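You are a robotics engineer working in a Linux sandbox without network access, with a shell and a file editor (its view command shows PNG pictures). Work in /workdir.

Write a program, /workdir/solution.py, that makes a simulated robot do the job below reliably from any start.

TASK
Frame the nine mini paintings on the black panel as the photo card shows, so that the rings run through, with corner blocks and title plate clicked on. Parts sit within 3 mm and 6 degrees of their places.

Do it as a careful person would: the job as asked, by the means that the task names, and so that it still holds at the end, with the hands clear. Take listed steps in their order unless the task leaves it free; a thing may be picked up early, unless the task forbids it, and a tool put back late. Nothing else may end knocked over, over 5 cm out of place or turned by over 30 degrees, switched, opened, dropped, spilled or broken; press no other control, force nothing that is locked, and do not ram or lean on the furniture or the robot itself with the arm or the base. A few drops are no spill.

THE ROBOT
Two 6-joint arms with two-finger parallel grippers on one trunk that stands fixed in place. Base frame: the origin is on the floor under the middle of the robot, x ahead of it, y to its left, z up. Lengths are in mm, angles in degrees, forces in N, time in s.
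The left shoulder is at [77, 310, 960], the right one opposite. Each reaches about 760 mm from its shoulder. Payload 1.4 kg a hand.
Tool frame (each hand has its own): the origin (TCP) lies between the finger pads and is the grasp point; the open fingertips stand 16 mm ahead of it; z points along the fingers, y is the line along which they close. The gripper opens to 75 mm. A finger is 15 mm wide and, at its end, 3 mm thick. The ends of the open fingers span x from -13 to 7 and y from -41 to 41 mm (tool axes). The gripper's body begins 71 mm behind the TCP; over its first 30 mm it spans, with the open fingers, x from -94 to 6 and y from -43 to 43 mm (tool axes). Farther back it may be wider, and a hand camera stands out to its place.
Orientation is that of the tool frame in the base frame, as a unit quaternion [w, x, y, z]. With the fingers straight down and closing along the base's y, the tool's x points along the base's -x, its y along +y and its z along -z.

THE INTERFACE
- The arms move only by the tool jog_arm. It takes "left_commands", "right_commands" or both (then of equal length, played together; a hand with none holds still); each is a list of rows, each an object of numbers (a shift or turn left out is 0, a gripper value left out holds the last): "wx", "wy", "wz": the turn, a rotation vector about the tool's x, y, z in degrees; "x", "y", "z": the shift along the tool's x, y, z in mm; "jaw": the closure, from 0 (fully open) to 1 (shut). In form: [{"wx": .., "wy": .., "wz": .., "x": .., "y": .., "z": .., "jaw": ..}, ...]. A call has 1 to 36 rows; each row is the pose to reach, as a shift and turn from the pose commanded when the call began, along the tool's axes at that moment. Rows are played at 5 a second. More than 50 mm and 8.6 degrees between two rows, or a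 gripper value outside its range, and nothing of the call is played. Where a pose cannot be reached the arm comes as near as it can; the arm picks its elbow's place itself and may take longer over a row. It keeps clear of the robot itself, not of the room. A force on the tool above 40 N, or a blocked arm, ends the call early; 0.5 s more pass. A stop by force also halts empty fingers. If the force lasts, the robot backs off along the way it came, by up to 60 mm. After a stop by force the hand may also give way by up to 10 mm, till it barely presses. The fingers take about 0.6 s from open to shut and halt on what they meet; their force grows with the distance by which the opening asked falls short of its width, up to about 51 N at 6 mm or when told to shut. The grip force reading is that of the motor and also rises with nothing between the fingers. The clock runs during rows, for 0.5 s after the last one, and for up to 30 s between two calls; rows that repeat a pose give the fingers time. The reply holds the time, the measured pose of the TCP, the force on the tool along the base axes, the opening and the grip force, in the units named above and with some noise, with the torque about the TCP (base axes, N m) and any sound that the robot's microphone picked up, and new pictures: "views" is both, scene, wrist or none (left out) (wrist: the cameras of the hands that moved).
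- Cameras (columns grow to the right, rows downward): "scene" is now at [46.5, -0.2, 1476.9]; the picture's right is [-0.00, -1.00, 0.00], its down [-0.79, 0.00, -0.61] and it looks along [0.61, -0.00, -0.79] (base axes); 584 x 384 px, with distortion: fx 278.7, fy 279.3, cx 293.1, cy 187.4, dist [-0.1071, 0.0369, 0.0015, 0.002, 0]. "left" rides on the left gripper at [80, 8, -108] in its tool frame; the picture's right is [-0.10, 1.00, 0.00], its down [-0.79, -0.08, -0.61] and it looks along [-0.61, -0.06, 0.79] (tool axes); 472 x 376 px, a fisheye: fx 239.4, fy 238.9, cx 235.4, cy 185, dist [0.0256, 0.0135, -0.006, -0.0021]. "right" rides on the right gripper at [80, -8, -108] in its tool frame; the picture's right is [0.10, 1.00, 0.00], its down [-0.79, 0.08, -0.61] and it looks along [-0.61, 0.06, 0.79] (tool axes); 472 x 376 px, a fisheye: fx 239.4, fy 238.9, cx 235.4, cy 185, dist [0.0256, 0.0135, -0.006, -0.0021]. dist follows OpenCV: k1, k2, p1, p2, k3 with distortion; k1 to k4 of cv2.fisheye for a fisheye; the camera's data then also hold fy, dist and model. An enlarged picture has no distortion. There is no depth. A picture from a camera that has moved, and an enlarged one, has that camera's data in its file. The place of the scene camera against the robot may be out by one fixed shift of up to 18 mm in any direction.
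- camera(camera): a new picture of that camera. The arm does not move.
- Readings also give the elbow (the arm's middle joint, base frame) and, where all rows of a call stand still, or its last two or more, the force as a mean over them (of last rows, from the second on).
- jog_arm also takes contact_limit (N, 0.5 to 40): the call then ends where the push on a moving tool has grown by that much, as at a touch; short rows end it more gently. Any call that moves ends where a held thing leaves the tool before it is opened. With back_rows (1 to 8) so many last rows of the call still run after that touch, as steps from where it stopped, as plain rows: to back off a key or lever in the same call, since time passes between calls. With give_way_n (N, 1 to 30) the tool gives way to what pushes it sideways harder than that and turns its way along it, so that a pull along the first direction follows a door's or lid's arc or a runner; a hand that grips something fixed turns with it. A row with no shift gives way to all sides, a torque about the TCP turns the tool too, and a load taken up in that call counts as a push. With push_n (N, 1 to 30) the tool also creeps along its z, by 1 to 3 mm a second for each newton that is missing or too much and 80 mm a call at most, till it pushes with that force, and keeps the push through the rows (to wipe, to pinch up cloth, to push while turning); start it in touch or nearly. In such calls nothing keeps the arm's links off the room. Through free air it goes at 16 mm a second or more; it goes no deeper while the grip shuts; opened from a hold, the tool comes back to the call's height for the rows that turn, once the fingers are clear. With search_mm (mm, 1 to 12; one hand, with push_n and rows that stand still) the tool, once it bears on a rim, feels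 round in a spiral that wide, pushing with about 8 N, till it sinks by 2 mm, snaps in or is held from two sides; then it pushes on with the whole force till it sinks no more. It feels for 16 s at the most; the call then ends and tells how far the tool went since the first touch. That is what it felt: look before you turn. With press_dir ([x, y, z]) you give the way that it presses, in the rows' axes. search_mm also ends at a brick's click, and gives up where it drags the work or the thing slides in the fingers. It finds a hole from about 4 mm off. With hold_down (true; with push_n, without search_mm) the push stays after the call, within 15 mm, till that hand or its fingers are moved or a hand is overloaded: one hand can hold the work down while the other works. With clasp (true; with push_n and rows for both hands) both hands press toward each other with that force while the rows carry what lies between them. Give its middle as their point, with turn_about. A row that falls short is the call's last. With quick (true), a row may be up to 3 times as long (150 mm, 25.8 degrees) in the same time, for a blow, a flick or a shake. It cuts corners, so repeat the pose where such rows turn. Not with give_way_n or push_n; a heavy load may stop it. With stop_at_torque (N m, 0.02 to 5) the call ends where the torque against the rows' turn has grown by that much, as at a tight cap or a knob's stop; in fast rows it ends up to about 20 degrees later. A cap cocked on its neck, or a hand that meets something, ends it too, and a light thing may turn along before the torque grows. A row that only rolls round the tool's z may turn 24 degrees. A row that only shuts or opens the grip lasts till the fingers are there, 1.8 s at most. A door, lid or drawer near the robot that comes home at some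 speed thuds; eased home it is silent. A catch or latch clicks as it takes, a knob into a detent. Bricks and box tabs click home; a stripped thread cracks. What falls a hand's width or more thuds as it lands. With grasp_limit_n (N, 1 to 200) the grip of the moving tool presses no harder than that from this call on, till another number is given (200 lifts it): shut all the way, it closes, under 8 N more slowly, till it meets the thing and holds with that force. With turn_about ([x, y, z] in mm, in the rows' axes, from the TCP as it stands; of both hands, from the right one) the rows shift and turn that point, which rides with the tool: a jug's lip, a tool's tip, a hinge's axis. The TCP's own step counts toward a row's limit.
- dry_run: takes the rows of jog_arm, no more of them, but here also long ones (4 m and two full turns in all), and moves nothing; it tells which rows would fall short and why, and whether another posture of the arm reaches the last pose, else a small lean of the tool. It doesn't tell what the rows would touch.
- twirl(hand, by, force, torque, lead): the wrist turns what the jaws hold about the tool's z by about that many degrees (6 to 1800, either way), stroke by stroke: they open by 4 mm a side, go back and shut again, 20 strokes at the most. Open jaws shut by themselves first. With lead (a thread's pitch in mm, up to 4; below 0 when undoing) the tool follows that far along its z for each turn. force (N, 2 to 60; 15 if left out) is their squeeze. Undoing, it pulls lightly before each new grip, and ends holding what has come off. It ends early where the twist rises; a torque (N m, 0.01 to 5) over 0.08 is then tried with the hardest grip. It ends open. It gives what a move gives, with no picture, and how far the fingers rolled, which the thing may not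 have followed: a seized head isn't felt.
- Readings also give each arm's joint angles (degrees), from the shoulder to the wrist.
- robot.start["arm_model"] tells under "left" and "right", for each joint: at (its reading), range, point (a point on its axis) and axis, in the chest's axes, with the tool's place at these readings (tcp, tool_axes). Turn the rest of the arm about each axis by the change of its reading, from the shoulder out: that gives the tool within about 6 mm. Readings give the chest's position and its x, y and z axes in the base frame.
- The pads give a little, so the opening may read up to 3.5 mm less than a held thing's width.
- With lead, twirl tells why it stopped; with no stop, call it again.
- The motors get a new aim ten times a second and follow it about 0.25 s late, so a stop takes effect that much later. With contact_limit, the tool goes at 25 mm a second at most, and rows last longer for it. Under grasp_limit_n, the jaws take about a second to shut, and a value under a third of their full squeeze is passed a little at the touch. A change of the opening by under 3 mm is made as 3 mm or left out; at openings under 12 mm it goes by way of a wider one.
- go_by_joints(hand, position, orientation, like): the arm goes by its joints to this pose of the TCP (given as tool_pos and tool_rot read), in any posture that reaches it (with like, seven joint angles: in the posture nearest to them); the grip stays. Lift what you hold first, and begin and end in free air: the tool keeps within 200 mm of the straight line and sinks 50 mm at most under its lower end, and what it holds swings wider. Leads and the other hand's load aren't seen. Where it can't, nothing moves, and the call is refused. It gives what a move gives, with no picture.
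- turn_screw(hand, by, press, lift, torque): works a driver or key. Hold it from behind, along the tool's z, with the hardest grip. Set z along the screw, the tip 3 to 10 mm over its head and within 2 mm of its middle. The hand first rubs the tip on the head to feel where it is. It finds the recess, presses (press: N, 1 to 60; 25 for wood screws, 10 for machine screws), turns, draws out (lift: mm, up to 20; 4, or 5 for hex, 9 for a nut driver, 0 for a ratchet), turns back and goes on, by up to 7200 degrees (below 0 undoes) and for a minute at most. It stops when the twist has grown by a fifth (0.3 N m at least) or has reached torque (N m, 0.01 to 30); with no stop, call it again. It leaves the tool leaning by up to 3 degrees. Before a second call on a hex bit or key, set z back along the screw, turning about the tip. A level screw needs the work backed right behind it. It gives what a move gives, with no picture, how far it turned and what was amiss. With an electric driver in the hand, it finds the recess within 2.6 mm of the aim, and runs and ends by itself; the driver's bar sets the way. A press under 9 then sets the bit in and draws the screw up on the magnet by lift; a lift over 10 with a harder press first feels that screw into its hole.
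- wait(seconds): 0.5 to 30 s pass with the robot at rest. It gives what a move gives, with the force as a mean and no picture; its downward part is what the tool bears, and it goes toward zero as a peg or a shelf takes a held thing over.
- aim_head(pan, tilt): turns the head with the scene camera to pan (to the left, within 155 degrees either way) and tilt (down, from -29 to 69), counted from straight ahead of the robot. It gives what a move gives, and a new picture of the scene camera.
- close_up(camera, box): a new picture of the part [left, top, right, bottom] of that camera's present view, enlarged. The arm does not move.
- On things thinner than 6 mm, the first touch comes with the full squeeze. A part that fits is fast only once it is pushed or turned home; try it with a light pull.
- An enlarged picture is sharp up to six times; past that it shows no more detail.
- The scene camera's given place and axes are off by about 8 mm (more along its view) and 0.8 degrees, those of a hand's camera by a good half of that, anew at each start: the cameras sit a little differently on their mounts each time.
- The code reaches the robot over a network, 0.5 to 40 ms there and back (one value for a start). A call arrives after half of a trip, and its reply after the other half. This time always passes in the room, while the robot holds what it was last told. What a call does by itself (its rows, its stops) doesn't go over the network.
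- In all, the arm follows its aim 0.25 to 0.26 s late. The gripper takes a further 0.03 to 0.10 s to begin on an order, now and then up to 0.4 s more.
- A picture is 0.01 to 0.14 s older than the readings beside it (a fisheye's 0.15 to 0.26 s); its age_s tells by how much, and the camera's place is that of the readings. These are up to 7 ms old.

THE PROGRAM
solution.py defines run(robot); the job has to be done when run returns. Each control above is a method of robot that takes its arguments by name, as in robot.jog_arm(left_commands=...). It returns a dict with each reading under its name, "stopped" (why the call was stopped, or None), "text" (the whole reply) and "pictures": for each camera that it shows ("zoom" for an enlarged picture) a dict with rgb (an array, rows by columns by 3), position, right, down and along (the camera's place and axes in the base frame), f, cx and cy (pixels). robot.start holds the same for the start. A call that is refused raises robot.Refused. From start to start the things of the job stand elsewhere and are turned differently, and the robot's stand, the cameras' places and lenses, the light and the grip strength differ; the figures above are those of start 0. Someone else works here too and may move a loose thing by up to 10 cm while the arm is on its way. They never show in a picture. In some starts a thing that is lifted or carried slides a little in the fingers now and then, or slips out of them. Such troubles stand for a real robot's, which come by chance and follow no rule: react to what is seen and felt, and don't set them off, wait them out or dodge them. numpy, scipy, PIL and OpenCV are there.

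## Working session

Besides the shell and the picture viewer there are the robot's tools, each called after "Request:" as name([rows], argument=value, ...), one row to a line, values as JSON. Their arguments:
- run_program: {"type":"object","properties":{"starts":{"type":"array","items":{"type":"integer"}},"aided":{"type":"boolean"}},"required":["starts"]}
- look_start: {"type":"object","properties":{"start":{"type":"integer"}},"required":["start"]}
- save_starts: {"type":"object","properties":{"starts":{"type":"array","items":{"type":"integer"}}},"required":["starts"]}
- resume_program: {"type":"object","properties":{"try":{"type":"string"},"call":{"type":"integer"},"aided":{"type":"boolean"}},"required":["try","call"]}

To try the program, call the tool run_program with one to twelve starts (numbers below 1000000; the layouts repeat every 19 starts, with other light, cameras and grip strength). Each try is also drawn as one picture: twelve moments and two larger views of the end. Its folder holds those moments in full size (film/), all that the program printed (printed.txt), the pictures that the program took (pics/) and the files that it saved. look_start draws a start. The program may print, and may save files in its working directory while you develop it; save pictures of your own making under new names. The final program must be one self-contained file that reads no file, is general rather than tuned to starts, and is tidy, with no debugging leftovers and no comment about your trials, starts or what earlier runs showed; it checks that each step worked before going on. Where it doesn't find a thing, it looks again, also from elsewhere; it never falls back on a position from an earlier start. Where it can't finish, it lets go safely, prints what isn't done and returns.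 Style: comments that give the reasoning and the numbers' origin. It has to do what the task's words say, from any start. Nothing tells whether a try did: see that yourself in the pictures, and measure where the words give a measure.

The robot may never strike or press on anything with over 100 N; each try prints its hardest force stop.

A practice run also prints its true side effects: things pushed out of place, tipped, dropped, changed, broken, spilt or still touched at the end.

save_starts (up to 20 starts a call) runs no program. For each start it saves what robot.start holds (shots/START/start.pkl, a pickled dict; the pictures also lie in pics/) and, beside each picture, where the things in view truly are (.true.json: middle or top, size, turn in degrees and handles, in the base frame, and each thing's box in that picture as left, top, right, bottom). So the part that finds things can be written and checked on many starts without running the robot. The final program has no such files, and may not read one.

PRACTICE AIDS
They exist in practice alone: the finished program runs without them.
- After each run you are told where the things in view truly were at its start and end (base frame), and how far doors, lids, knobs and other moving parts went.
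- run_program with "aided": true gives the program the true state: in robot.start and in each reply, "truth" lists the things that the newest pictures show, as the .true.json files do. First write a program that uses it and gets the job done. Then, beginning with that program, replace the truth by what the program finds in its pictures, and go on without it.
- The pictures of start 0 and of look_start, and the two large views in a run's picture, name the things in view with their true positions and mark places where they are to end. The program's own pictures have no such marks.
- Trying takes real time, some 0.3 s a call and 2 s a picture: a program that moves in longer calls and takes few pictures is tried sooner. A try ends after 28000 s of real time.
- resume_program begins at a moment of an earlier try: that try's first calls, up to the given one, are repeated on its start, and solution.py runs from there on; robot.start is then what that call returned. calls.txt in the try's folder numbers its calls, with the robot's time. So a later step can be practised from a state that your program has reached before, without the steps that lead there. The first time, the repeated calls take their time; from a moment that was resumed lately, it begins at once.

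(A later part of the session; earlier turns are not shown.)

```bash
cd /workdir && cat src/60_hands.py
```

```text
# ----------------------------------------------------------------------------
# The work of one hand. It looks before and after each step.
# ----------------------------------------------------------------------------

CRUISE = 64.0   # over the table: 17 mm above the tallest thing, and no hard fall for a part that slips
# The shut fingers with their tips at the origin, in all the ways in which they can press on it.
PRESSES = np.array([turn(z=yaw) @ turn(y=180 - lean) @ turn(x=tilt) @ shift(1, 0, -FINGER_TIP)
                    for yaw in range(0, 360, 15) for lean in range(-25, 26, 5) for tilt in (-12, 0, 12)])


class Trouble(Exception):
    """A step has not worked. The table is looked over and the work is planned anew."""


def upright(position, yaw=0.0):
    """The tool with its fingers down and its camera facing along `yaw`."""
    return shift(*position) @ turn(z=yaw) @ turn(y=180)


def fit_load(view, shape, hold, others, loyalty):
    """A held part's fit. The fingers hold its sides; along them it may have slid or swung.

    The farther it is to have gone, the better it has to fit, and by `loyalty` at the least.
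    """
    pivot = np.array([0, 0, FINGER_TIP - 6])
    moves = np.array(list(itertools.product(np.arange(-9, 9.1, 0.75), [0], np.arange(-6, 6.1, 0.75))))

    def doubt(move, swing):
        return 0.004 * ((move ** 2).sum(axis=-1) + (swing / 1.5) ** 2)

    def merit(fit):
        motion = fit.pose @ inverse(hold)
        return fit.support - doubt(transform(motion, pivot) - pivot, rotation_vector(motion)[1])

    kept = refine(shape, hold, [view], [0.003] * 6, others, (3,), pivot)
    fits = [refine(shape, hold, [view], [1.5, 0.4, 1.5, 0.3, 1.5, 0.3], others, (6, 3, 3), pivot)]
    for swing in range(-8, 9, 4) if kept.support < 0.8 or not loyalty else ():
        frame = turn_about((0, swing, 0), pivot) @ hold
        scores = moved_scores(view, shape, frame, moves, others, 2) - doubt(moves, swing)
        for _ in range(1 if swing else 3):
            move = moves[scores.argmax()]
            scores[np.linalg.norm(moves - move, axis=1) < 2] = -1
            fits.append(refine(shape, shift(*move) @ frame, [view], [2.5, 0.4, 2.5, 0.3, 2.5, 0.3], others, (5, 3, 3), pivot, hold))
    best = max(fits, key=merit)
    return best if merit(best) > kept.support + loyalty else kept


class Hand:
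    # How far a thing may be from where it was last seen: three shifts, three turns.
    PANEL_DOUBT = np.array([0.7, 0.7, 0.05, 0.02, 0.02, 0.2])
    PART_DOUBT = np.array([3.0, 3.0, 0.5, 0.3, 0.3, 3.0])
    LEANING_DOUBT = np.array([3.0, 3.0, 2.5, 4.0, 4.0, 3.0])

    def __init__(self, robot, name):
        self.arm, self.side = Arm(robot, name), 1 if name == 'left' else -1
        self.bench, self.parked, self.ready = None, False, False

    # Getting about.

    def travel(self, tool, opening=None):
        arm, self.parked = self.arm, False
        points = arm.points(max(arm.opening, opening or 0))
        arm.settle()
        rows = arm.route(tool, points, self.bench.level + CRUISE if self.bench else 0)
        if self.bench:
            card, frame = self.bench.stand
            for retreat in (60, 120, 200):
                swept = transform(inverse(frame) @ shift(*arm.errors[10:13]) @ np.array(rows), points)
                gaps = card.distance(swept.reshape(-1, 3), 60.0).reshape(len(rows), -1).min(axis=1)
                if gaps.min() > min(25, gaps[0] - 3, gaps[-1] - 3):
                    break
                rows = arm.route(tool, points, self.bench.level + CRUISE, retreat)
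        self.check(arm.jog(rows, opening))

    def move(self, tool, **options):
        self.check(self.arm.move(tool, **options))

    def check(self, went_through):
        if not went_through:
            raise Trouble(self.arm.reply['stopped'])

    def park(self):
        """Beside the trunk, where the hand hides nothing from the head and is out of the other's way."""
        if not self.parked:
            self.travel(upright(self.arm.base + (70, 260 * self.side, 0), 75 * self.side))
            self.parked = True

    def above(self, tool, gap, opening=None):
        """The pose raised till the hand and its load are `gap` above all that is near them."""
        points = np.vstack([self.arm.points(opening), self.arm.points(0)])
        lack = gap - self.bench.terrain().gap(transform(tool, points), round(gap * 0.8))
        return shift(z=max(lack, 0)) @ tool

    def lower(self, tool, limit=8):
        """Goes down gently. Tells by how much it falls short. Friction can feign a touch, so it tries again."""
        for _ in range(3):
            before = self.arm.tool()
            arrived = self.arm.move(tool, step=5, contact_limit=limit)
            short = self.arm.tool()[2, 3] - tool[2, 3]
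            if arrived or short < 2 or apart(before, self.arm.tool())[0] < 1:
                break
        return short

    # Looking.

    def locate(self, view, shape, guesses, others):
        """Where a thing is, of which `guesses` hold likely poses and their doubts; None if it is not there.

        What differs from the expected is shared out between the thing's pose and the
        arm's errors, so that the hand is then right against the thing.
        """
        tool = self.arm.tool()
        tcp, lever, best = tool[:3, 3], np.eye(6), (0.0,)
        for wide in (False, True):
            for frame, doubt in guesses:
                lever[:3, 3:] = np.radians(np.cross(np.eye(3), tcp - frame[:3, 3])).T
                own = lever @ np.diag(doubt ** 2) @ lever.T
                spread = np.sqrt(self.arm.spread() ** 2 + np.diag(own))
                starts = [frame]
                if wide:
                    distance = length(frame[:3, 3] - view.camera[:3, 3])
                    angle = min(math.degrees(3 * spread[:3].max() / distance) + spread[3:5].max(), 12)
                    starts = slide_guesses(shape, frame, view, others, angle, rolls=np.array([-1.3, 0, 1.3]) * spread[5],
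                                           scales=1 + np.array([-1.5, 0, 1.5]) * spread[2] / distance)
                for start in starts:
                    fit = refine(shape, start, [view], 3 * spread, others, pivot=tcp, prior=frame)
                    seen = frame @ inverse(fit.pose) @ tool
                    # A fit is the less likely the farther it strays, and the freer it was to do so.
                    score = fit.support - 0.004 * ((twist_between(tool, seen) / spread) ** 2).sum() - 0.01 * doubt[3]
                    best = max(best, (score, frame, seen, fit.covariance, own), key=lambda item: item[0])
            if best[0] > 0.68:
                break
        if best[0] < 0.42:
            return None
        _, frame, seen, covariance, own = best
        twist = -own @ self.arm.learn(seen, covariance + own)
        return shift(*twist[:3]) @ turn_about(twist[3:], tcp) @ frame

    def picture_of(self, points, border=12):
        return self.arm.close_up(transform(inverse(self.arm.tool()), points), border)

    def find_part(self, part):
        """Finds a loose part. Tells whether it is the way round that the plan took it to be."""
        bench = self.bench
        view = self.arm.view(self.picture_of(transform(part.pose, part.shape.corners), 30))
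        ground, guesses = bench.terrain(part), []
        for frame in [ground.rest(part.kind, part.pose, margin) for margin in (0, -3, 3)]:
            if all(max(apart(frame, other)) > 0.5 for other, _ in guesses):
                flat = min(abs(frame[2, 2] - lying[2, 2]) for lying in part.kind.lyings) < 1e-4
                guesses.append((frame, self.PART_DOUBT if flat else self.LEANING_DOUBT))
        if np.ptp(ground.at(transform(part.pose, part.kind.skin), 3)) > 0.5:
            guesses.append((part.pose, self.LEANING_DOUBT))
        found = self.locate(view, part.shape, guesses, bench.things(part))
        if found is None:
            bench.misses.append((part.kind, part.middle()))
            raise Trouble(f'the {part} is not where it was')
        part.pose = found
        return bench.identify(view, part)

    def find_panel(self, picture, *left_out):
        bench = self.bench
        others = [(part.shape, part.pose) for part in bench.loose() + list(left_out)] + bench.fixtures()[1:]
        found = self.locate(self.arm.view(picture, load=True), bench.assembly(*left_out),
                            [(bench.panel, self.PANEL_DOUBT)], others)
        if found is None:
            raise Trouble('the panel is not where it was')
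        bench.move_panel(found)

    def find_load(self, picture, known=True):
        """How the part sits in the fingers.

        Once that is known, only a clearly better fit changes it: the edges of the
        things behind the part would otherwise draw it away bit by bit.
        """
        arm, part = self.arm, self.arm.load
        others = [(shape, inverse(arm.tool()) @ frame) for shape, frame in self.bench.things()]
        fit = fit_load(View(picture, arm.mount, arm.screens()), part.shape, arm.hold, others, 0.08 * known)
        if fit.support < 0.3:
            raise Trouble(f'the {part} is not seen in the fingers')
        arm.hold = fit.pose

    def get_bearings(self):
        """Finds the camera's place on the hand, and the arm's errors from two views of the panel."""
        arm, middle = self.arm, self.bench.panel[:3, 3]
        fits = []
        for yaw in (20, 45, 0):  # facing outward, the black fingers are seen against something light
            self.travel(upright((370, arm.base[1] + 30 * self.side, self.bench.level + 160), yaw * self.side), FULL_OPENING)
            fits.append(arm.find_fingers())
            if fits[-1].support > 0.8:
                break
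        arm.mount = inverse(max(fits, key=lambda fit: fit.support).pose) @ arm.mount
        for bearing, height in ((55, 135), (5, 100)):
            yaw = heading(middle - arm.base) - self.side * (bearing - 35)
            place = middle + rotation((0, 0, yaw)) @ (-150, 0, height)
            place -= unit((place - arm.base) * (1, 1, 0)) * max(0, length((place - arm.base)[:2]) - 440)
            self.travel(upright(place, heading(middle - place)))
            self.find_panel(self.picture_of(transform(self.bench.panel, PANEL.solids[0].corners), 25))
        self.ready = True

    # Taking and letting go.

    def approach(self, place, opening, look):
        """Brings the fingers down to the pose that place() gives, unless a look on the way says no."""
        self.travel(self.above(place(), 18, opening), opening)
        if not look():
            return False
        for _ in range(4):
            self.move(self.above(place(), 5, opening), step=12)
            if not look():
                return False
            miss = twist_between(self.arm.tool(), place())
            if length(miss[:2]) < 2 and length(miss[3:]) < 2:
                break
        if length(miss[:2]) > 5 or length(miss[3:]) > 6:
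            raise Trouble('the hand does not get to its place')
        for _ in range(3):  # the joints' friction leaves the hand up to 4 mm too high or too low
            short = self.lower(place())
            if abs(short) < 1.5:
                break
        if short > 3.5:
            self.arm.move(shift(z=25) @ self.arm.tool(), step=8)
            raise Trouble('the fingers came down on something')
        return True

    def shut(self, width, squeeze):
        """The pads give, so the opening may read up to 3.5 mm under the width."""
        self.arm.grip(0, 3, grasp_limit_n=squeeze)
        if not -4 < self.arm.opening - width < 2.5:
            self.release()
            raise Trouble('the fingers did not close on the part')

    def look_for_holes(self, rail, tool):
        """A rail on its side shows which side its holes are on only to a camera that faces it."""
        tools = np.array([shift(z=45) @ turn_about((0, 0, yaw), tool[:3, 3]) @ tool for yaw in (-90, -70, -50, 50, 70, 90)])
        self.travel(self.above(tools[(strain(self.arm, tools) + (0, 1, 3, 3, 1, 0)).argmin()], 30, 60), 60)
        return self.find_part(rail)

    def pick(self, part, grasp):
        """Takes a part up. Tells whether it did: one that is not the way round it seemed needs a new plan."""
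        arm, ground = self.arm, self.bench.terrain(part)
        spare = next((spare for spare in (24, 18, 13, 9) if clear_of(ground, part.pose @ grasp.frame, grasp.width + spare, 3)), 7)
        opening = min(grasp.width + spare, FULL_OPENING)

        def place():
            tool = part.pose @ grasp.frame
            return shift(z=np.clip(1 - ground.gap(transform(tool, hand_points(round(opening))[0])), 0, 3)) @ tool

        if part.kind is RAIL and abs(part.pose[2, 2]) < 0.7 and not self.look_for_holes(part, place()):
            return False
        if not self.approach(place, opening, lambda: self.find_part(part)):
            return False
        self.shut(grasp.width, part.kind.squeeze)
        # The closing fingers square the part to themselves and centre it.
        hold = inverse(arm.tool()) @ part.pose
        hold = turn_about(turn_onto(hold[:3, :3] @ grasp.frame[:3, 1], Y_AXIS), Z_AXIS * FINGER_TIP) @ hold
        arm.load, arm.hold = part, shift(y=-transform(hold, grasp.frame[:3, 3])[1]) @ hold
        part.grip, part.clicked, part.looks = (arm, grasp), False, 0
        self.move(self.above(arm.tool(), 18), step=12)
        self.find_load(arm.close_up(transform(arm.hold, part.shape.corners), 20), known=False)
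        return True

    def check_load(self):
        """Strikes a part that has slipped out of the fingers off the list, to be looked for anew."""
        part = self.arm.load
        if part and self.arm.grip(None) is not None and self.arm.opening < part.grip[1].width - 6:
            self.bench.parts.remove(part)
            self.arm.load = None

    def release(self, away=Z_AXIS):
        """Opens by 3.5 mm a side, which is clear of the neighbours, and draws the fingers off."""
        arm = self.arm
        if arm.load:
            arm.load.pose, arm.load.grip, arm.load = arm.tool() @ arm.hold, None, None
        arm.grip(min(arm.opening + 7, FULL_OPENING), 3)
        arm.move(shift(*22 * away) @ arm.tool(), step=8)

    def set_down(self, goal, rest):
        arm, part = self.arm, self.arm.load
        self.travel(self.above(goal @ inverse(arm.hold), 12))
        with contextlib.suppress(Trouble):  # the touch tells enough where the picture does not
            self.find_load(arm.close_up(transform(arm.hold, part.shape.corners), 20))
        if self.lower(shift(z=-3) @ goal @ inverse(arm.hold)) > 9:
            raise Trouble(f'something lies where the {part} was to go')
        self.release(-arm.tool()[:3, 2] if apart(goal, rest)[1] > 1 else Z_AXIS)
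        part.pose = rest

    # Seating.

    def picture_of_seat(self, kind, seat, frame):
        """A picture of a part at `frame`, with 35 mm of the panel round its seat."""
        around = rectangle(kind.size[0] + 70, kind.size[1] + 70, 0)
        return self.picture_of(np.vstack([transform(seat, around), transform(frame, kind.shape.corners)]))

    def look_at_seat(self, goal):
        """Where the held part's holes are against its seat, from one picture of both."""
        arm, kind = self.arm, self.arm.load.kind
        picture = self.picture_of_seat(kind, self.bench.panel @ goal, arm.tool() @ arm.hold)
        self.find_load(picture)
        self.find_panel(picture)
        return transform(inverse(self.bench.panel @ goal) @ arm.tool() @ arm.hold, ENTRIES[kind])

    def aim(self, goal, offset):
        """The tool pose that puts the held part at this offset from its seat."""
        return self.bench.panel @ goal @ shift(*offset) @ inverse(self.arm.hold)

    def line_up(self, goal, offset):
        """Brings the held part 3 mm over its pegs, whose chamfers take up about 1.5 mm of error."""
        kind = self.arm.load.kind
        for _ in range(5):
            self.move(self.aim(goal, offset + (kind.entry + 3) * Z_AXIS), step=12)
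            miss = self.look_at_seat(goal) - ENTRIES[kind] - offset
            error = np.linalg.norm(miss[:, :2], axis=1).max()
            if error < 1.1 and np.ptp(miss[:, 2]) < 1.5:
                break
        if error > 3.5:
            raise Trouble(f'the {self.arm.load} cannot be brought over its seat')

    def next_offset(self, goal, misses):
        """Where to try next, after the part has stood on its pegs at these offsets.

        There its height is known. If it was seen at another, it is likely to be off along
        the line of sight, which is also the way in which one picture is least sure.
        """
        eye = (inverse(self.bench.panel @ goal) @ self.arm.tool() @ self.arm.mount)[:3, 3]
        likely = eye / length(eye) * np.clip(np.mean(misses, axis=0)[2] - self.arm.load.kind.entry, -3, 3)
        steps = np.array(list(itertools.product(np.arange(-5, 5.1, 0.5), np.arange(-5, 5.1, 0.5), [0])))
        tried = np.linalg.norm((likely + steps[:, None] - misses)[..., :2], axis=2).min(axis=1) < 1.8
        costs = np.linalg.norm(steps, axis=1) + 0.7 * np.abs(steps @ unit(np.cross(Z_AXIS, eye))) + 100 * tried
        return likely + steps[costs.argmin()]

    def seat(self, seat, goal):
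        arm, part, kind = self.arm, self.arm.load, self.arm.load.kind
        # A corner block has only half a millimetre between the rails' ends: it comes in from outside.
        outward = 4 * np.sign(goal[:3, 3]) @ goal[:3, :3] * (kind is CORNER)
        snaps, offset, misses, drop = arm.snaps, np.zeros(3), [], -1.0
        self.travel(self.above(self.aim(goal, outward), 18))
        self.look_at_seat(goal)
        if kind is CORNER:
            self.move(self.aim(goal, outward + (kind.entry + 5) * Z_AXIS), step=8)
            self.look_at_seat(goal)
            # The fingertips come down on the rails first, and the block falls the rest of the way.
            drop = max(0.0, -self.bench.terrain().gap(transform(self.aim(goal, offset), hand_points(34)[0])))
            if drop > kind.entry - 4:
                raise Trouble(f'the {part} is held too deep to get onto its peg')
        while True:
            self.line_up(goal, offset)
            self.lower(self.aim(goal, offset + drop * Z_AXIS))
            holes = self.look_at_seat(goal) - ENTRIES[kind]
            # A gentle descent ends about 2 mm short. The limit is halfway from there to the pegs' tops.
            if holes[:, 2].max() - offset[2] < (drop + 2.5 + kind.entry) / 2:
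                break
            misses.append(holes.mean(axis=0))
            offset = self.next_offset(goal, misses)
            self.move(shift(z=12) @ arm.tool(), step=4)
            if len(misses) == 5:
                raise Trouble(f'the {part} does not go onto its seat')
        self.release()
        part.seat, part.pose, part.clicked = seat, self.bench.panel @ goal, arm.snaps > snaps
        self.confirm(part)

    def confirm(self, part):
        """Makes sure of a seated part under the hand. One that does not sit right counts as loose again."""
        part.looks += 1
        if self.sits(part) and part.kind.clicks and not part.clicked:
            self.press(part)
        part.home = part.seat is not None and (part.clicked or not part.kind.clicks or part.looks > 2)

    def sits(self, part):
        """Whether a part is down on its seat, and the right way round."""
        bench, kind = self.bench, part.kind
        picture = self.picture_of_seat(kind, part.pose, part.pose)
        self.find_panel(picture, part)
        seat, view = part.pose, self.arm.view(picture)
        fits = [refine(kind.shape, shift(z=height) @ seat, [view], [1, 1, 5, 2, 2, 2], bench.things(part), (5, 3, 3), prior=seat)
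                for height in (0, kind.entry / 2, kind.entry)]
        fit = max(fits, key=lambda fit: fit.support + 0.05 * (fit is fits[0]))
        if fit.support < 0.35:
            bench.parts.remove(part)
            raise Trouble(f'the {part} is not on its seat')
        holes = transform(inverse(seat) @ fit.pose, ENTRIES[kind]) - ENTRIES[kind]
        # A press would tip over a part that is not on its pegs, so before one the fit has to be good.
        doubtful = kind.clicks and not part.clicked and fit.support < 0.48
        if doubtful or holes[:, 2].max() > kind.entry - 2.5 or np.abs(holes[:, :2]).max() > 3:
            part.seat, part.pose = None, fit.pose
        elif not bench.identify(view, part):
            part.seat = None
        return part.seat is not None

    def press(self, part):
        """Presses a part home with the shut fingertips till it clicks.

        The wrist gives way by some 5 degrees for each N m, so the tips are set as
        nearly under it as the arm's reach allows.
        """
        arm, snaps = self.arm, self.arm.snaps

        def tools(height):
            return shift(*transform(part.pose, 2 * part.kind.middle) + height * Z_AXIS) @ PRESSES

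        posture, tips = Posture(arm.base, tools(0)), tools(0)[:, :3] @ (0, 0, FINGER_TIP, 1)
        levers = (np.linalg.norm((tips - posture.wrist)[:, :2], axis=1)
                  + np.abs(np.linalg.norm((tips - arm.base)[:, :2], axis=1) - SHOULDER_OFFSET - posture.radius))
        costs = strain(arm, tools(0)) + levers / 30 + angles_to(tools(0), arm.tool()) / 120
        best = (costs + 100 * ~clear_of(self.bench.terrain(), tools(5), 0, 3)).argmin()
        self.travel(tools(16)[best], 0)
        self.find_panel(self.picture_of_seat(part.kind, part.pose, part.pose))
        self.move(tools(7)[best], step=5)
        arm.push_down(26 if part.looks < 2 else 30, 8)  # push fits are said to take up to about 25 N
        part.clicked = arm.snaps > snaps
        arm.move(shift(z=28) @ arm.tool(), step=7)

    # Moving things along the table.

    def nudge(self, part, grasp, rest, stroke, press):
        arm = self.arm
        if self.approach(lambda: part.pose @ grasp.frame, 0, lambda: self.find_part(part)):
            start = shift(z=-press) @ arm.command
            went = arm.jog(arm.line(arm.command, start, 5) + arm.line(start, shift(*stroke) @ start, 6))
            arm.jog(arm.line(arm.command, shift(z=30) @ arm.reading, 8))
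            part.pose = rest
            self.check(went)

    def slide_panel(self, station, frame, grasp):
        """Draws the panel along by a pad or a painting at `frame`."""
        arm, bench = self.arm, self.bench

        def look():
            self.find_panel(self.picture_of(transform(bench.panel @ frame, rectangle(150, 150, 0))))
            return True

        self.approach(lambda: bench.panel @ frame @ grasp.frame, grasp.width + 12, look)
        self.shut(grasp.width, 40)
        hold = inverse(arm.tool()) @ bench.panel
        end = arm.as_read(station @ inverse(hold))
        try:
            # The panel takes about 9 N, under which the soft wrist trails by 45 mm and 10
            # degrees. So the command is moved on by what is missing, and up or down so as not to press.
            for target in arm.line(arm.reading, end, 15) + [end] * 4:
                missing = twist_between(arm.reading, target)
                missing[2] = np.clip(arm.force[2] / 4, -3, 3)
                if length(missing[:2]) > 3:
                    self.check(arm.jog(arm.line(arm.command, nudged(arm.command, missing), 6)))
                if apart(arm.command, arm.reading)[0] > 90:
                    raise Trouble('the panel does not slide')
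        finally:
            arm.jog(arm.line(arm.command, arm.reading, 10))
            moved = arm.tool() @ hold
            bench.move_panel(shift(*moved[:2, 3], bench.panel[2, 3]) @ turn(z=heading(moved[:3, 0])))
            self.release()
```

```bash
cd /workdir && cat src/30_arm.py
```

```text
# ----------------------------------------------------------------------------
# One arm: its kinematics, where it truly is, and its moves.
# ----------------------------------------------------------------------------

# Link lengths, from robot.start['arm_model'].
SHOULDER_OFFSET, UPPER_ARM, FOREARM, ELBOW_ZERO = 20.0, 264.0, 252.2, 13.8
WRIST_LINK, WRIST_TO_TCP = 74.0, np.array([44.6, 0.0, 166.0])


class Posture:
    """The joint angles that give a tool pose (or many), and how far they are from their limits."""

    def __init__(self, base, tool):
        self.base, self.tool = base, tool
        self.wrist = tool[..., :3, 3] - tool[..., :3, :3] @ WRIST_TO_TCP
        x, y, z = np.moveaxis(self.wrist - base, -1, 0)
        azimuth = np.arctan2(y, x)
        cos, sin = np.cos(azimuth)[..., None], np.sin(azimuth)[..., None]
        # The tool's three axes: their parts outward in the arm's plane, beside it and upward.
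        out = cos * tool[..., 0, :3] + sin * tool[..., 1, :3]
        side, up = cos * tool[..., 1, :3] - sin * tool[..., 0, :3], tool[..., 2, :3]
        pitch = np.arctan2(out[..., 2], up[..., 2]) % (2 * np.pi)
        hinge = np.cos(pitch)[..., None] * out - np.sin(pitch)[..., None] * up
        self.radius = np.hypot(x, y) - SHOULDER_OFFSET - WRIST_LINK * np.sin(pitch)
        self.height = z - WRIST_LINK * np.cos(pitch)
        self.stretch = stretch = np.hypot(self.radius, self.height)
        bend = np.arccos(np.clip((stretch ** 2 - UPPER_ARM ** 2 - FOREARM ** 2) / (2 * UPPER_ARM * FOREARM), -1, 1))
        self.lift = (np.arctan2(self.radius, self.height)
                     - np.arctan2(FOREARM * np.sin(bend), UPPER_ARM + FOREARM * np.cos(bend)))
        self.azimuth, self.pitch, self.yaw, self.roll = np.degrees(
            [azimuth, pitch, np.arcsin(np.clip(side[..., 2], -1, 1)), np.arctan2(-hinge[..., 1], hinge[..., 0])])
        flex = self.pitch - np.degrees(self.lift + bend) - ELBOW_ZERO
        # By dry runs, the trunk is met when the camera or the carriage come back to x = 175,
        # or when the arm swings across it by 70 degrees.
        rear = np.minimum(tool[..., 0, :] @ (90, 0, -122, 1), tool[..., 0, :] @ (-90, 0, -85, 1) - 10)
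        # One number for the room left: degrees at a joint, or 2 mm of reach.
        self.room = np.min([(UPPER_ARM + FOREARM - stretch) / 2, (self.radius - 110) / 2, (rear - 170) / 2,
                            88 - abs(flex), 88 - abs(self.yaw), 118 - abs(self.roll),
                            86 - abs(self.azimuth - math.copysign(14, base[1]))], axis=0)

    def knuckle(self):
        """Where the forearm ends."""
        return self.base + rotation((0, 0, self.azimuth)) @ (SHOULDER_OFFSET + self.radius, 0, self.height)

    def error_map(self):
        """How the tool's true pose (shift, turn) depends on the arm's error terms.

        The terms are: six joint zeros; sag of the shoulder, elbow and two wrist
        joints in proportion to their levers; the base's place; a local rest.
        """
        out, side, _ = rotation((0, 0, self.azimuth)).T
        pitch = math.radians(self.pitch)
        shoulder = self.base + SHOULDER_OFFSET * out
        elbow = shoulder + UPPER_ARM * (math.sin(self.lift) * out + math.cos(self.lift) * Z_AXIS)
        axes = np.array([Z_AXIS, side, side, side, math.cos(pitch) * out - math.sin(pitch) * Z_AXIS, self.tool[:3, 2]])
        pivots = np.array([self.base, shoulder, elbow, self.knuckle(), self.wrist, self.wrist])
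        joints = np.vstack([np.radians(np.cross(axes, self.tool[:3, 3] - pivots)).T, axes.T])
        levers = [self.radius / 400 - 1, (pivots[3] - elbow) @ out / 250 - 1,
                  math.sin(pitch), math.sin(math.radians(self.yaw))]
        return np.hstack([joints, joints[:, 1:5] * levers, np.eye(6)[:, :3], np.eye(6)])


def tool_between(base, first, last, share):
    """A tool pose on the way between two postures, with each wrist joint turning evenly."""
    def mix(a, b):
        return a + share * (b - a)
    knuckle = mix(first.knuckle(), last.knuckle())
    link = rotation((0, 0, heading(knuckle - base)))
    # The straight way is bent outward where it would pass close by the shoulder.
    knuckle += link[:, 0] * max(0, min(first.radius, last.radius, 260) + SHOULDER_OFFSET - (knuckle - base) @ link[:, 0])
    link = link @ rotation((0, mix(first.pitch, last.pitch), 0))
    axes = link @ rotation((-mix(first.yaw, last.yaw), 0, 0)) @ rotation((0, 0, mix(first.roll, last.roll)))
    position = knuckle + WRIST_LINK * link[:, 2] + axes @ WRIST_TO_TCP
    position[2] = max(position[2], mix(first.tool[2, 3], last.tool[2, 3]))
    return pose(axes, position)


def nudged(frame, twist):
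    return pose(rotation(twist[3:]) @ frame[:3, :3], frame[:3, 3] + twist[:3])


def twist_between(start, end):
    return np.r_[end[:3, 3] - start[:3, 3], rotation_vector(end[:3, :3] @ start[:3, :3].T)]


class Arm:
    """Poses given to an arm are true ones; it allows for its own errors."""

    # Spread of the error terms: the readings are said to be some mm and 2 to 6 degrees off.
    LOCAL_SPREAD = np.array([1.5, 1.5, 1.5, 0.4, 0.4, 0.4])
    ERROR_SPREAD = np.r_[1, 1, 1, 2.5, 2.5, 2.5, 0.6, 0.6, 1, 1, 12, 12, 8, LOCAL_SPREAD]

    def __init__(self, robot, name):
        self.robot, self.name = robot, name
        start = robot.start
        points = start['arm_model'][name]['point']
        self.base = np.array([points[0][0], points[0][1], points[1][2]]) + start['chest position']
        self.errors = np.zeros(len(self.ERROR_SPREAD))
        self.doubt = np.diag(self.ERROR_SPREAD ** 2)
        self.failures = []      # tool poses at which a step went wrong
        self.snaps = 0          # clicks heard so far
        self.take(start)
        self.command = self.reading.copy()
        picture = start['pictures'][name]
        self.mount = inverse(self.reading) @ given_pose(picture)
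        self.lens = View(picture, np.eye(4))
        self.load = self.hold = None  # the part in the fingers, and its pose in the tool frame

    def take(self, reply):
        w, x, y, z = reply[self.name + '_tool_rot']
        self.reading = pose(Rotation.from_quat([x, y, z, w]).as_matrix(), reply[self.name + '_tool_pos'])
        self.opening = reply[self.name + '_grip_width']
        self.force = np.array(reply[self.name + '_wrist_force'])
        self.reply = reply
        self.listen(reply)

    def listen(self, reply):
        self.snaps += any(word in str(reply.get('heard')) for word in ('snap', 'click'))

    # Where the tool truly is.

    def error_at(self, reading):
        return Posture(self.base, reading).error_map() @ self.errors

    def tool(self):
        return nudged(self.reading, self.error_at(self.reading))

    def as_read(self, tool):
        reading = tool
        for _ in range(3):
            reading = nudged(tool, -self.error_at(reading))
        return reading

    def spread(self):
        slopes = Posture(self.base, self.reading).error_map()
        return np.sqrt(np.diag(slopes @ self.doubt @ slopes.T))

    def learn(self, tool, covariance):
        """Kalman update of the error terms with a seen tool pose. Gives the weighted surprise."""
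        slopes = Posture(self.base, self.reading).error_map()
        weights = np.linalg.inv(slopes @ self.doubt @ slopes.T + covariance)
        surprise = weights @ (twist_between(self.reading, tool) - slopes @ self.errors)
        self.errors += self.doubt @ slopes.T @ surprise
        self.doubt -= self.doubt @ slopes.T @ weights @ slopes @ self.doubt
        return surprise

    def forget(self, distance, angle):
        """Play in the joints makes the local rest fade with every move."""
        keep = np.ones(len(self.errors))
        keep[-6:] = 0.9 * math.exp(-distance / 120 - angle / 40)
        self.errors *= keep
        self.doubt *= np.outer(keep, keep)
        self.doubt[-6:, -6:] += np.diag((1 - keep[-6:] ** 2) * self.LOCAL_SPREAD ** 2)

    def note_failure(self):
        """Other ways are preferred from now on, and the next look searches 4 mm and 0.8 degrees wider."""
        self.failures.append(self.tool())
        self.doubt += np.diag((self.ERROR_SPREAD / 3) ** 2)

    def points(self, opening=None):
        """Points on the hand and on what it holds."""
        points = gripper_points(self.opening if opening is None else opening)
        return np.vstack([points, transform(self.hold, self.load.kind.skin)]) if self.load else points

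    # Moves.

    def jog(self, commands, opening=None, **options):
        """Plays commanded poses, one a row. Tells whether they ran to their end."""
        before = self.reading
        # A row may step 50 mm and 8.6 degrees at the most, and a call has 36 rows.
        commands = [blend(a, b, (k + 1) / count) for a, b in zip([self.command] + commands, commands)
                    for count in [1 + int(max(np.divide(apart(a, b), (48, 8.3))))] for k in range(count)]
        for first in range(0, len(commands), 36):
            rows = []
            for command in commands[first:first + 36]:
                step = inverse(self.command) @ command
                rows.append(dict(zip(('x', 'y', 'z', 'wx', 'wy', 'wz'),
                                     map(float, [*step[:3, 3], *rotation_vector(step)]))))
                if opening is not None:
                    rows[-1]['jaw'] = float(np.clip(1 - opening / FULL_OPENING, 0, 1))
            self.take(self.robot.jog_arm(**{self.name + '_commands': rows}, **options))
            self.command = command
            if self.reply['stopped'] or 'push_n' in options:
                self.command = self.reading.copy()
                break
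        self.forget(*apart(before, self.reading))
        return not (commands and self.reply['stopped'])

    @staticmethod
    def paced(way, step):
        """Poses along way(share) in rows of `step` mm or 7.5 degrees, easing in and out."""
        shares = np.linspace(0, 1, 21)
        poses = [way(share) for share in shares]
        rows = np.cumsum([0] + [max(d / step, a / 7.5, 1e-6) for d, a in map(apart, poses, poses[1:])])
        count = math.ceil(rows[-1] + (rows[-1] > 1.5))
        marks = np.clip((np.arange(1, count + 1) - 0.5) / (count - 1), 0, 1) if count > 2 \
            else np.arange(1, count + 1) / count
        return [way(np.interp(mark * rows[-1], rows, shares)) for mark in marks]

    def line(self, start, end, step):
        return [] if max(apart(start, end)) < 0.02 else self.paced(lambda share: blend(start, end, share), step)

    def in_reach(self, command):
        posture = Posture(self.base, command)
        excess = max(0.0, posture.stretch - UPPER_ARM - FOREARM + 3)
        return shift(*rotation((0, 0, posture.azimuth))[:, 0] * -excess) @ command

    def route(self, tool, points, level, retreat=0.0):
        """Commands that take the tool up till its points are above the level, across, and down.

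        With `retreat` the crossing is made that much nearer to the shoulder.
        """
        start, end = self.command, self.as_read(tool)
        level -= min(self.error_at(start)[2], self.error_at(end)[2])

        def raised(command):
            return self.in_reach(shift(z=max(0.0, level - transform(command, points)[:, 2].min())) @ command)

        def drawn_in(command):
            posture = Posture(self.base, command)
            back = np.clip(posture.radius - 300, 0, retreat)
            return shift(*rotation((0, 0, posture.azimuth))[:, 0] * -back) @ command

        first, last = (Posture(self.base, drawn_in(raised(command))) for command in (start, end))
        rows = self.line(start, raised(start), 25) + self.line(raised(start), first.tool, 35)
        rows += self.paced(lambda share: raised(tool_between(self.base, first, last, share)), 30 if self.load else 42)
        return rows + self.line(last.tool, raised(end), 35) + self.line(raised(end), end, 20)

    def settle(self):
        """Allows for the gap between where the tool was sent and where it is.

        Friction stops it about 0.6 mm off at random, and making up for all of that
        would overshoot. A gap four times as wide is no chance.
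        """
        self.command = blend(self.command, self.reading, 1 if apart(self.command, self.reading)[0] > 2.5 else 0.4)

    def move(self, tool, step=25, opening=None, **options):
        self.settle()
        return self.jog(self.line(self.command, self.as_read(tool), step), opening, **options)

    def push_down(self, force, rows, **options):
        return self.grip(None, rows, push_n=force, press_dir=[float(-value) for value in self.command[2, :3]], **options)

    def grip(self, opening, rows=1, **options):
        return self.jog([self.command] * rows, opening, **options)

    # Its camera.

    def screens(self, load=False, margin=1.5):
        back = inverse(self.mount)
        result = [(gripper_shape(self.opening), back, margin)]
        if load and self.load:
            result.append((self.load.shape, back @ self.hold, margin))
        return result

    def find_fingers(self):
        """The fingers' fit in the camera's picture, by which it tells where it sits: some way off its given place."""
        picture = self.close_up(np.array(list(itertools.product([0], (-42, 42), (-30, 20)))))
        fingers, view = Shape(*finger_solids(self.opening)), View(picture, self.mount)
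        guesses = [guess for scale in np.arange(0.84, 1.17, 0.04)
                   for guess in slide_guesses(fingers, np.eye(4), view, (), 5, 1, scales=[scale])]
        return max((refine(fingers, guess, [view], [5, 5, 5, 0.4, 0.4, 0.4], pivot=self.mount[:3, 3], prior=np.eye(4))
                    for guess in guesses), key=lambda fit: fit.support)

    def close_up(self, points, border=12):
        """An enlarged picture that holds these points of the tool frame, as far as the camera sees them."""
        # A picture is a quarter of a second old, and the soft arm needs as long again to come to rest.
        self.take(self.robot.wait(seconds=0.5))
        pixels = self.lens.project(transform(inverse(self.mount), points))
        box = box_around(pixels, border, self.lens, least=80)
        reply = self.robot.close_up(camera=self.name, box=box)
        self.listen(reply)
        return reply['pictures']['zoom']

    def view(self, picture, load=False):
        return View(picture, self.tool() @ self.mount, self.screens(load))


def box_around(pixels, border, view, least):
    size = np.array([view.width, view.height])
    low, high = np.clip(pixels.min(axis=0) - border, 0, size), np.clip(pixels.max(axis=0) + border, 0, size)
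    half = np.maximum(high - low, least) / 2
    middle = np.clip((low + high) / 2, half, size - half)
    return [int(value) for value in (*(middle - half), *(middle + half))]
```

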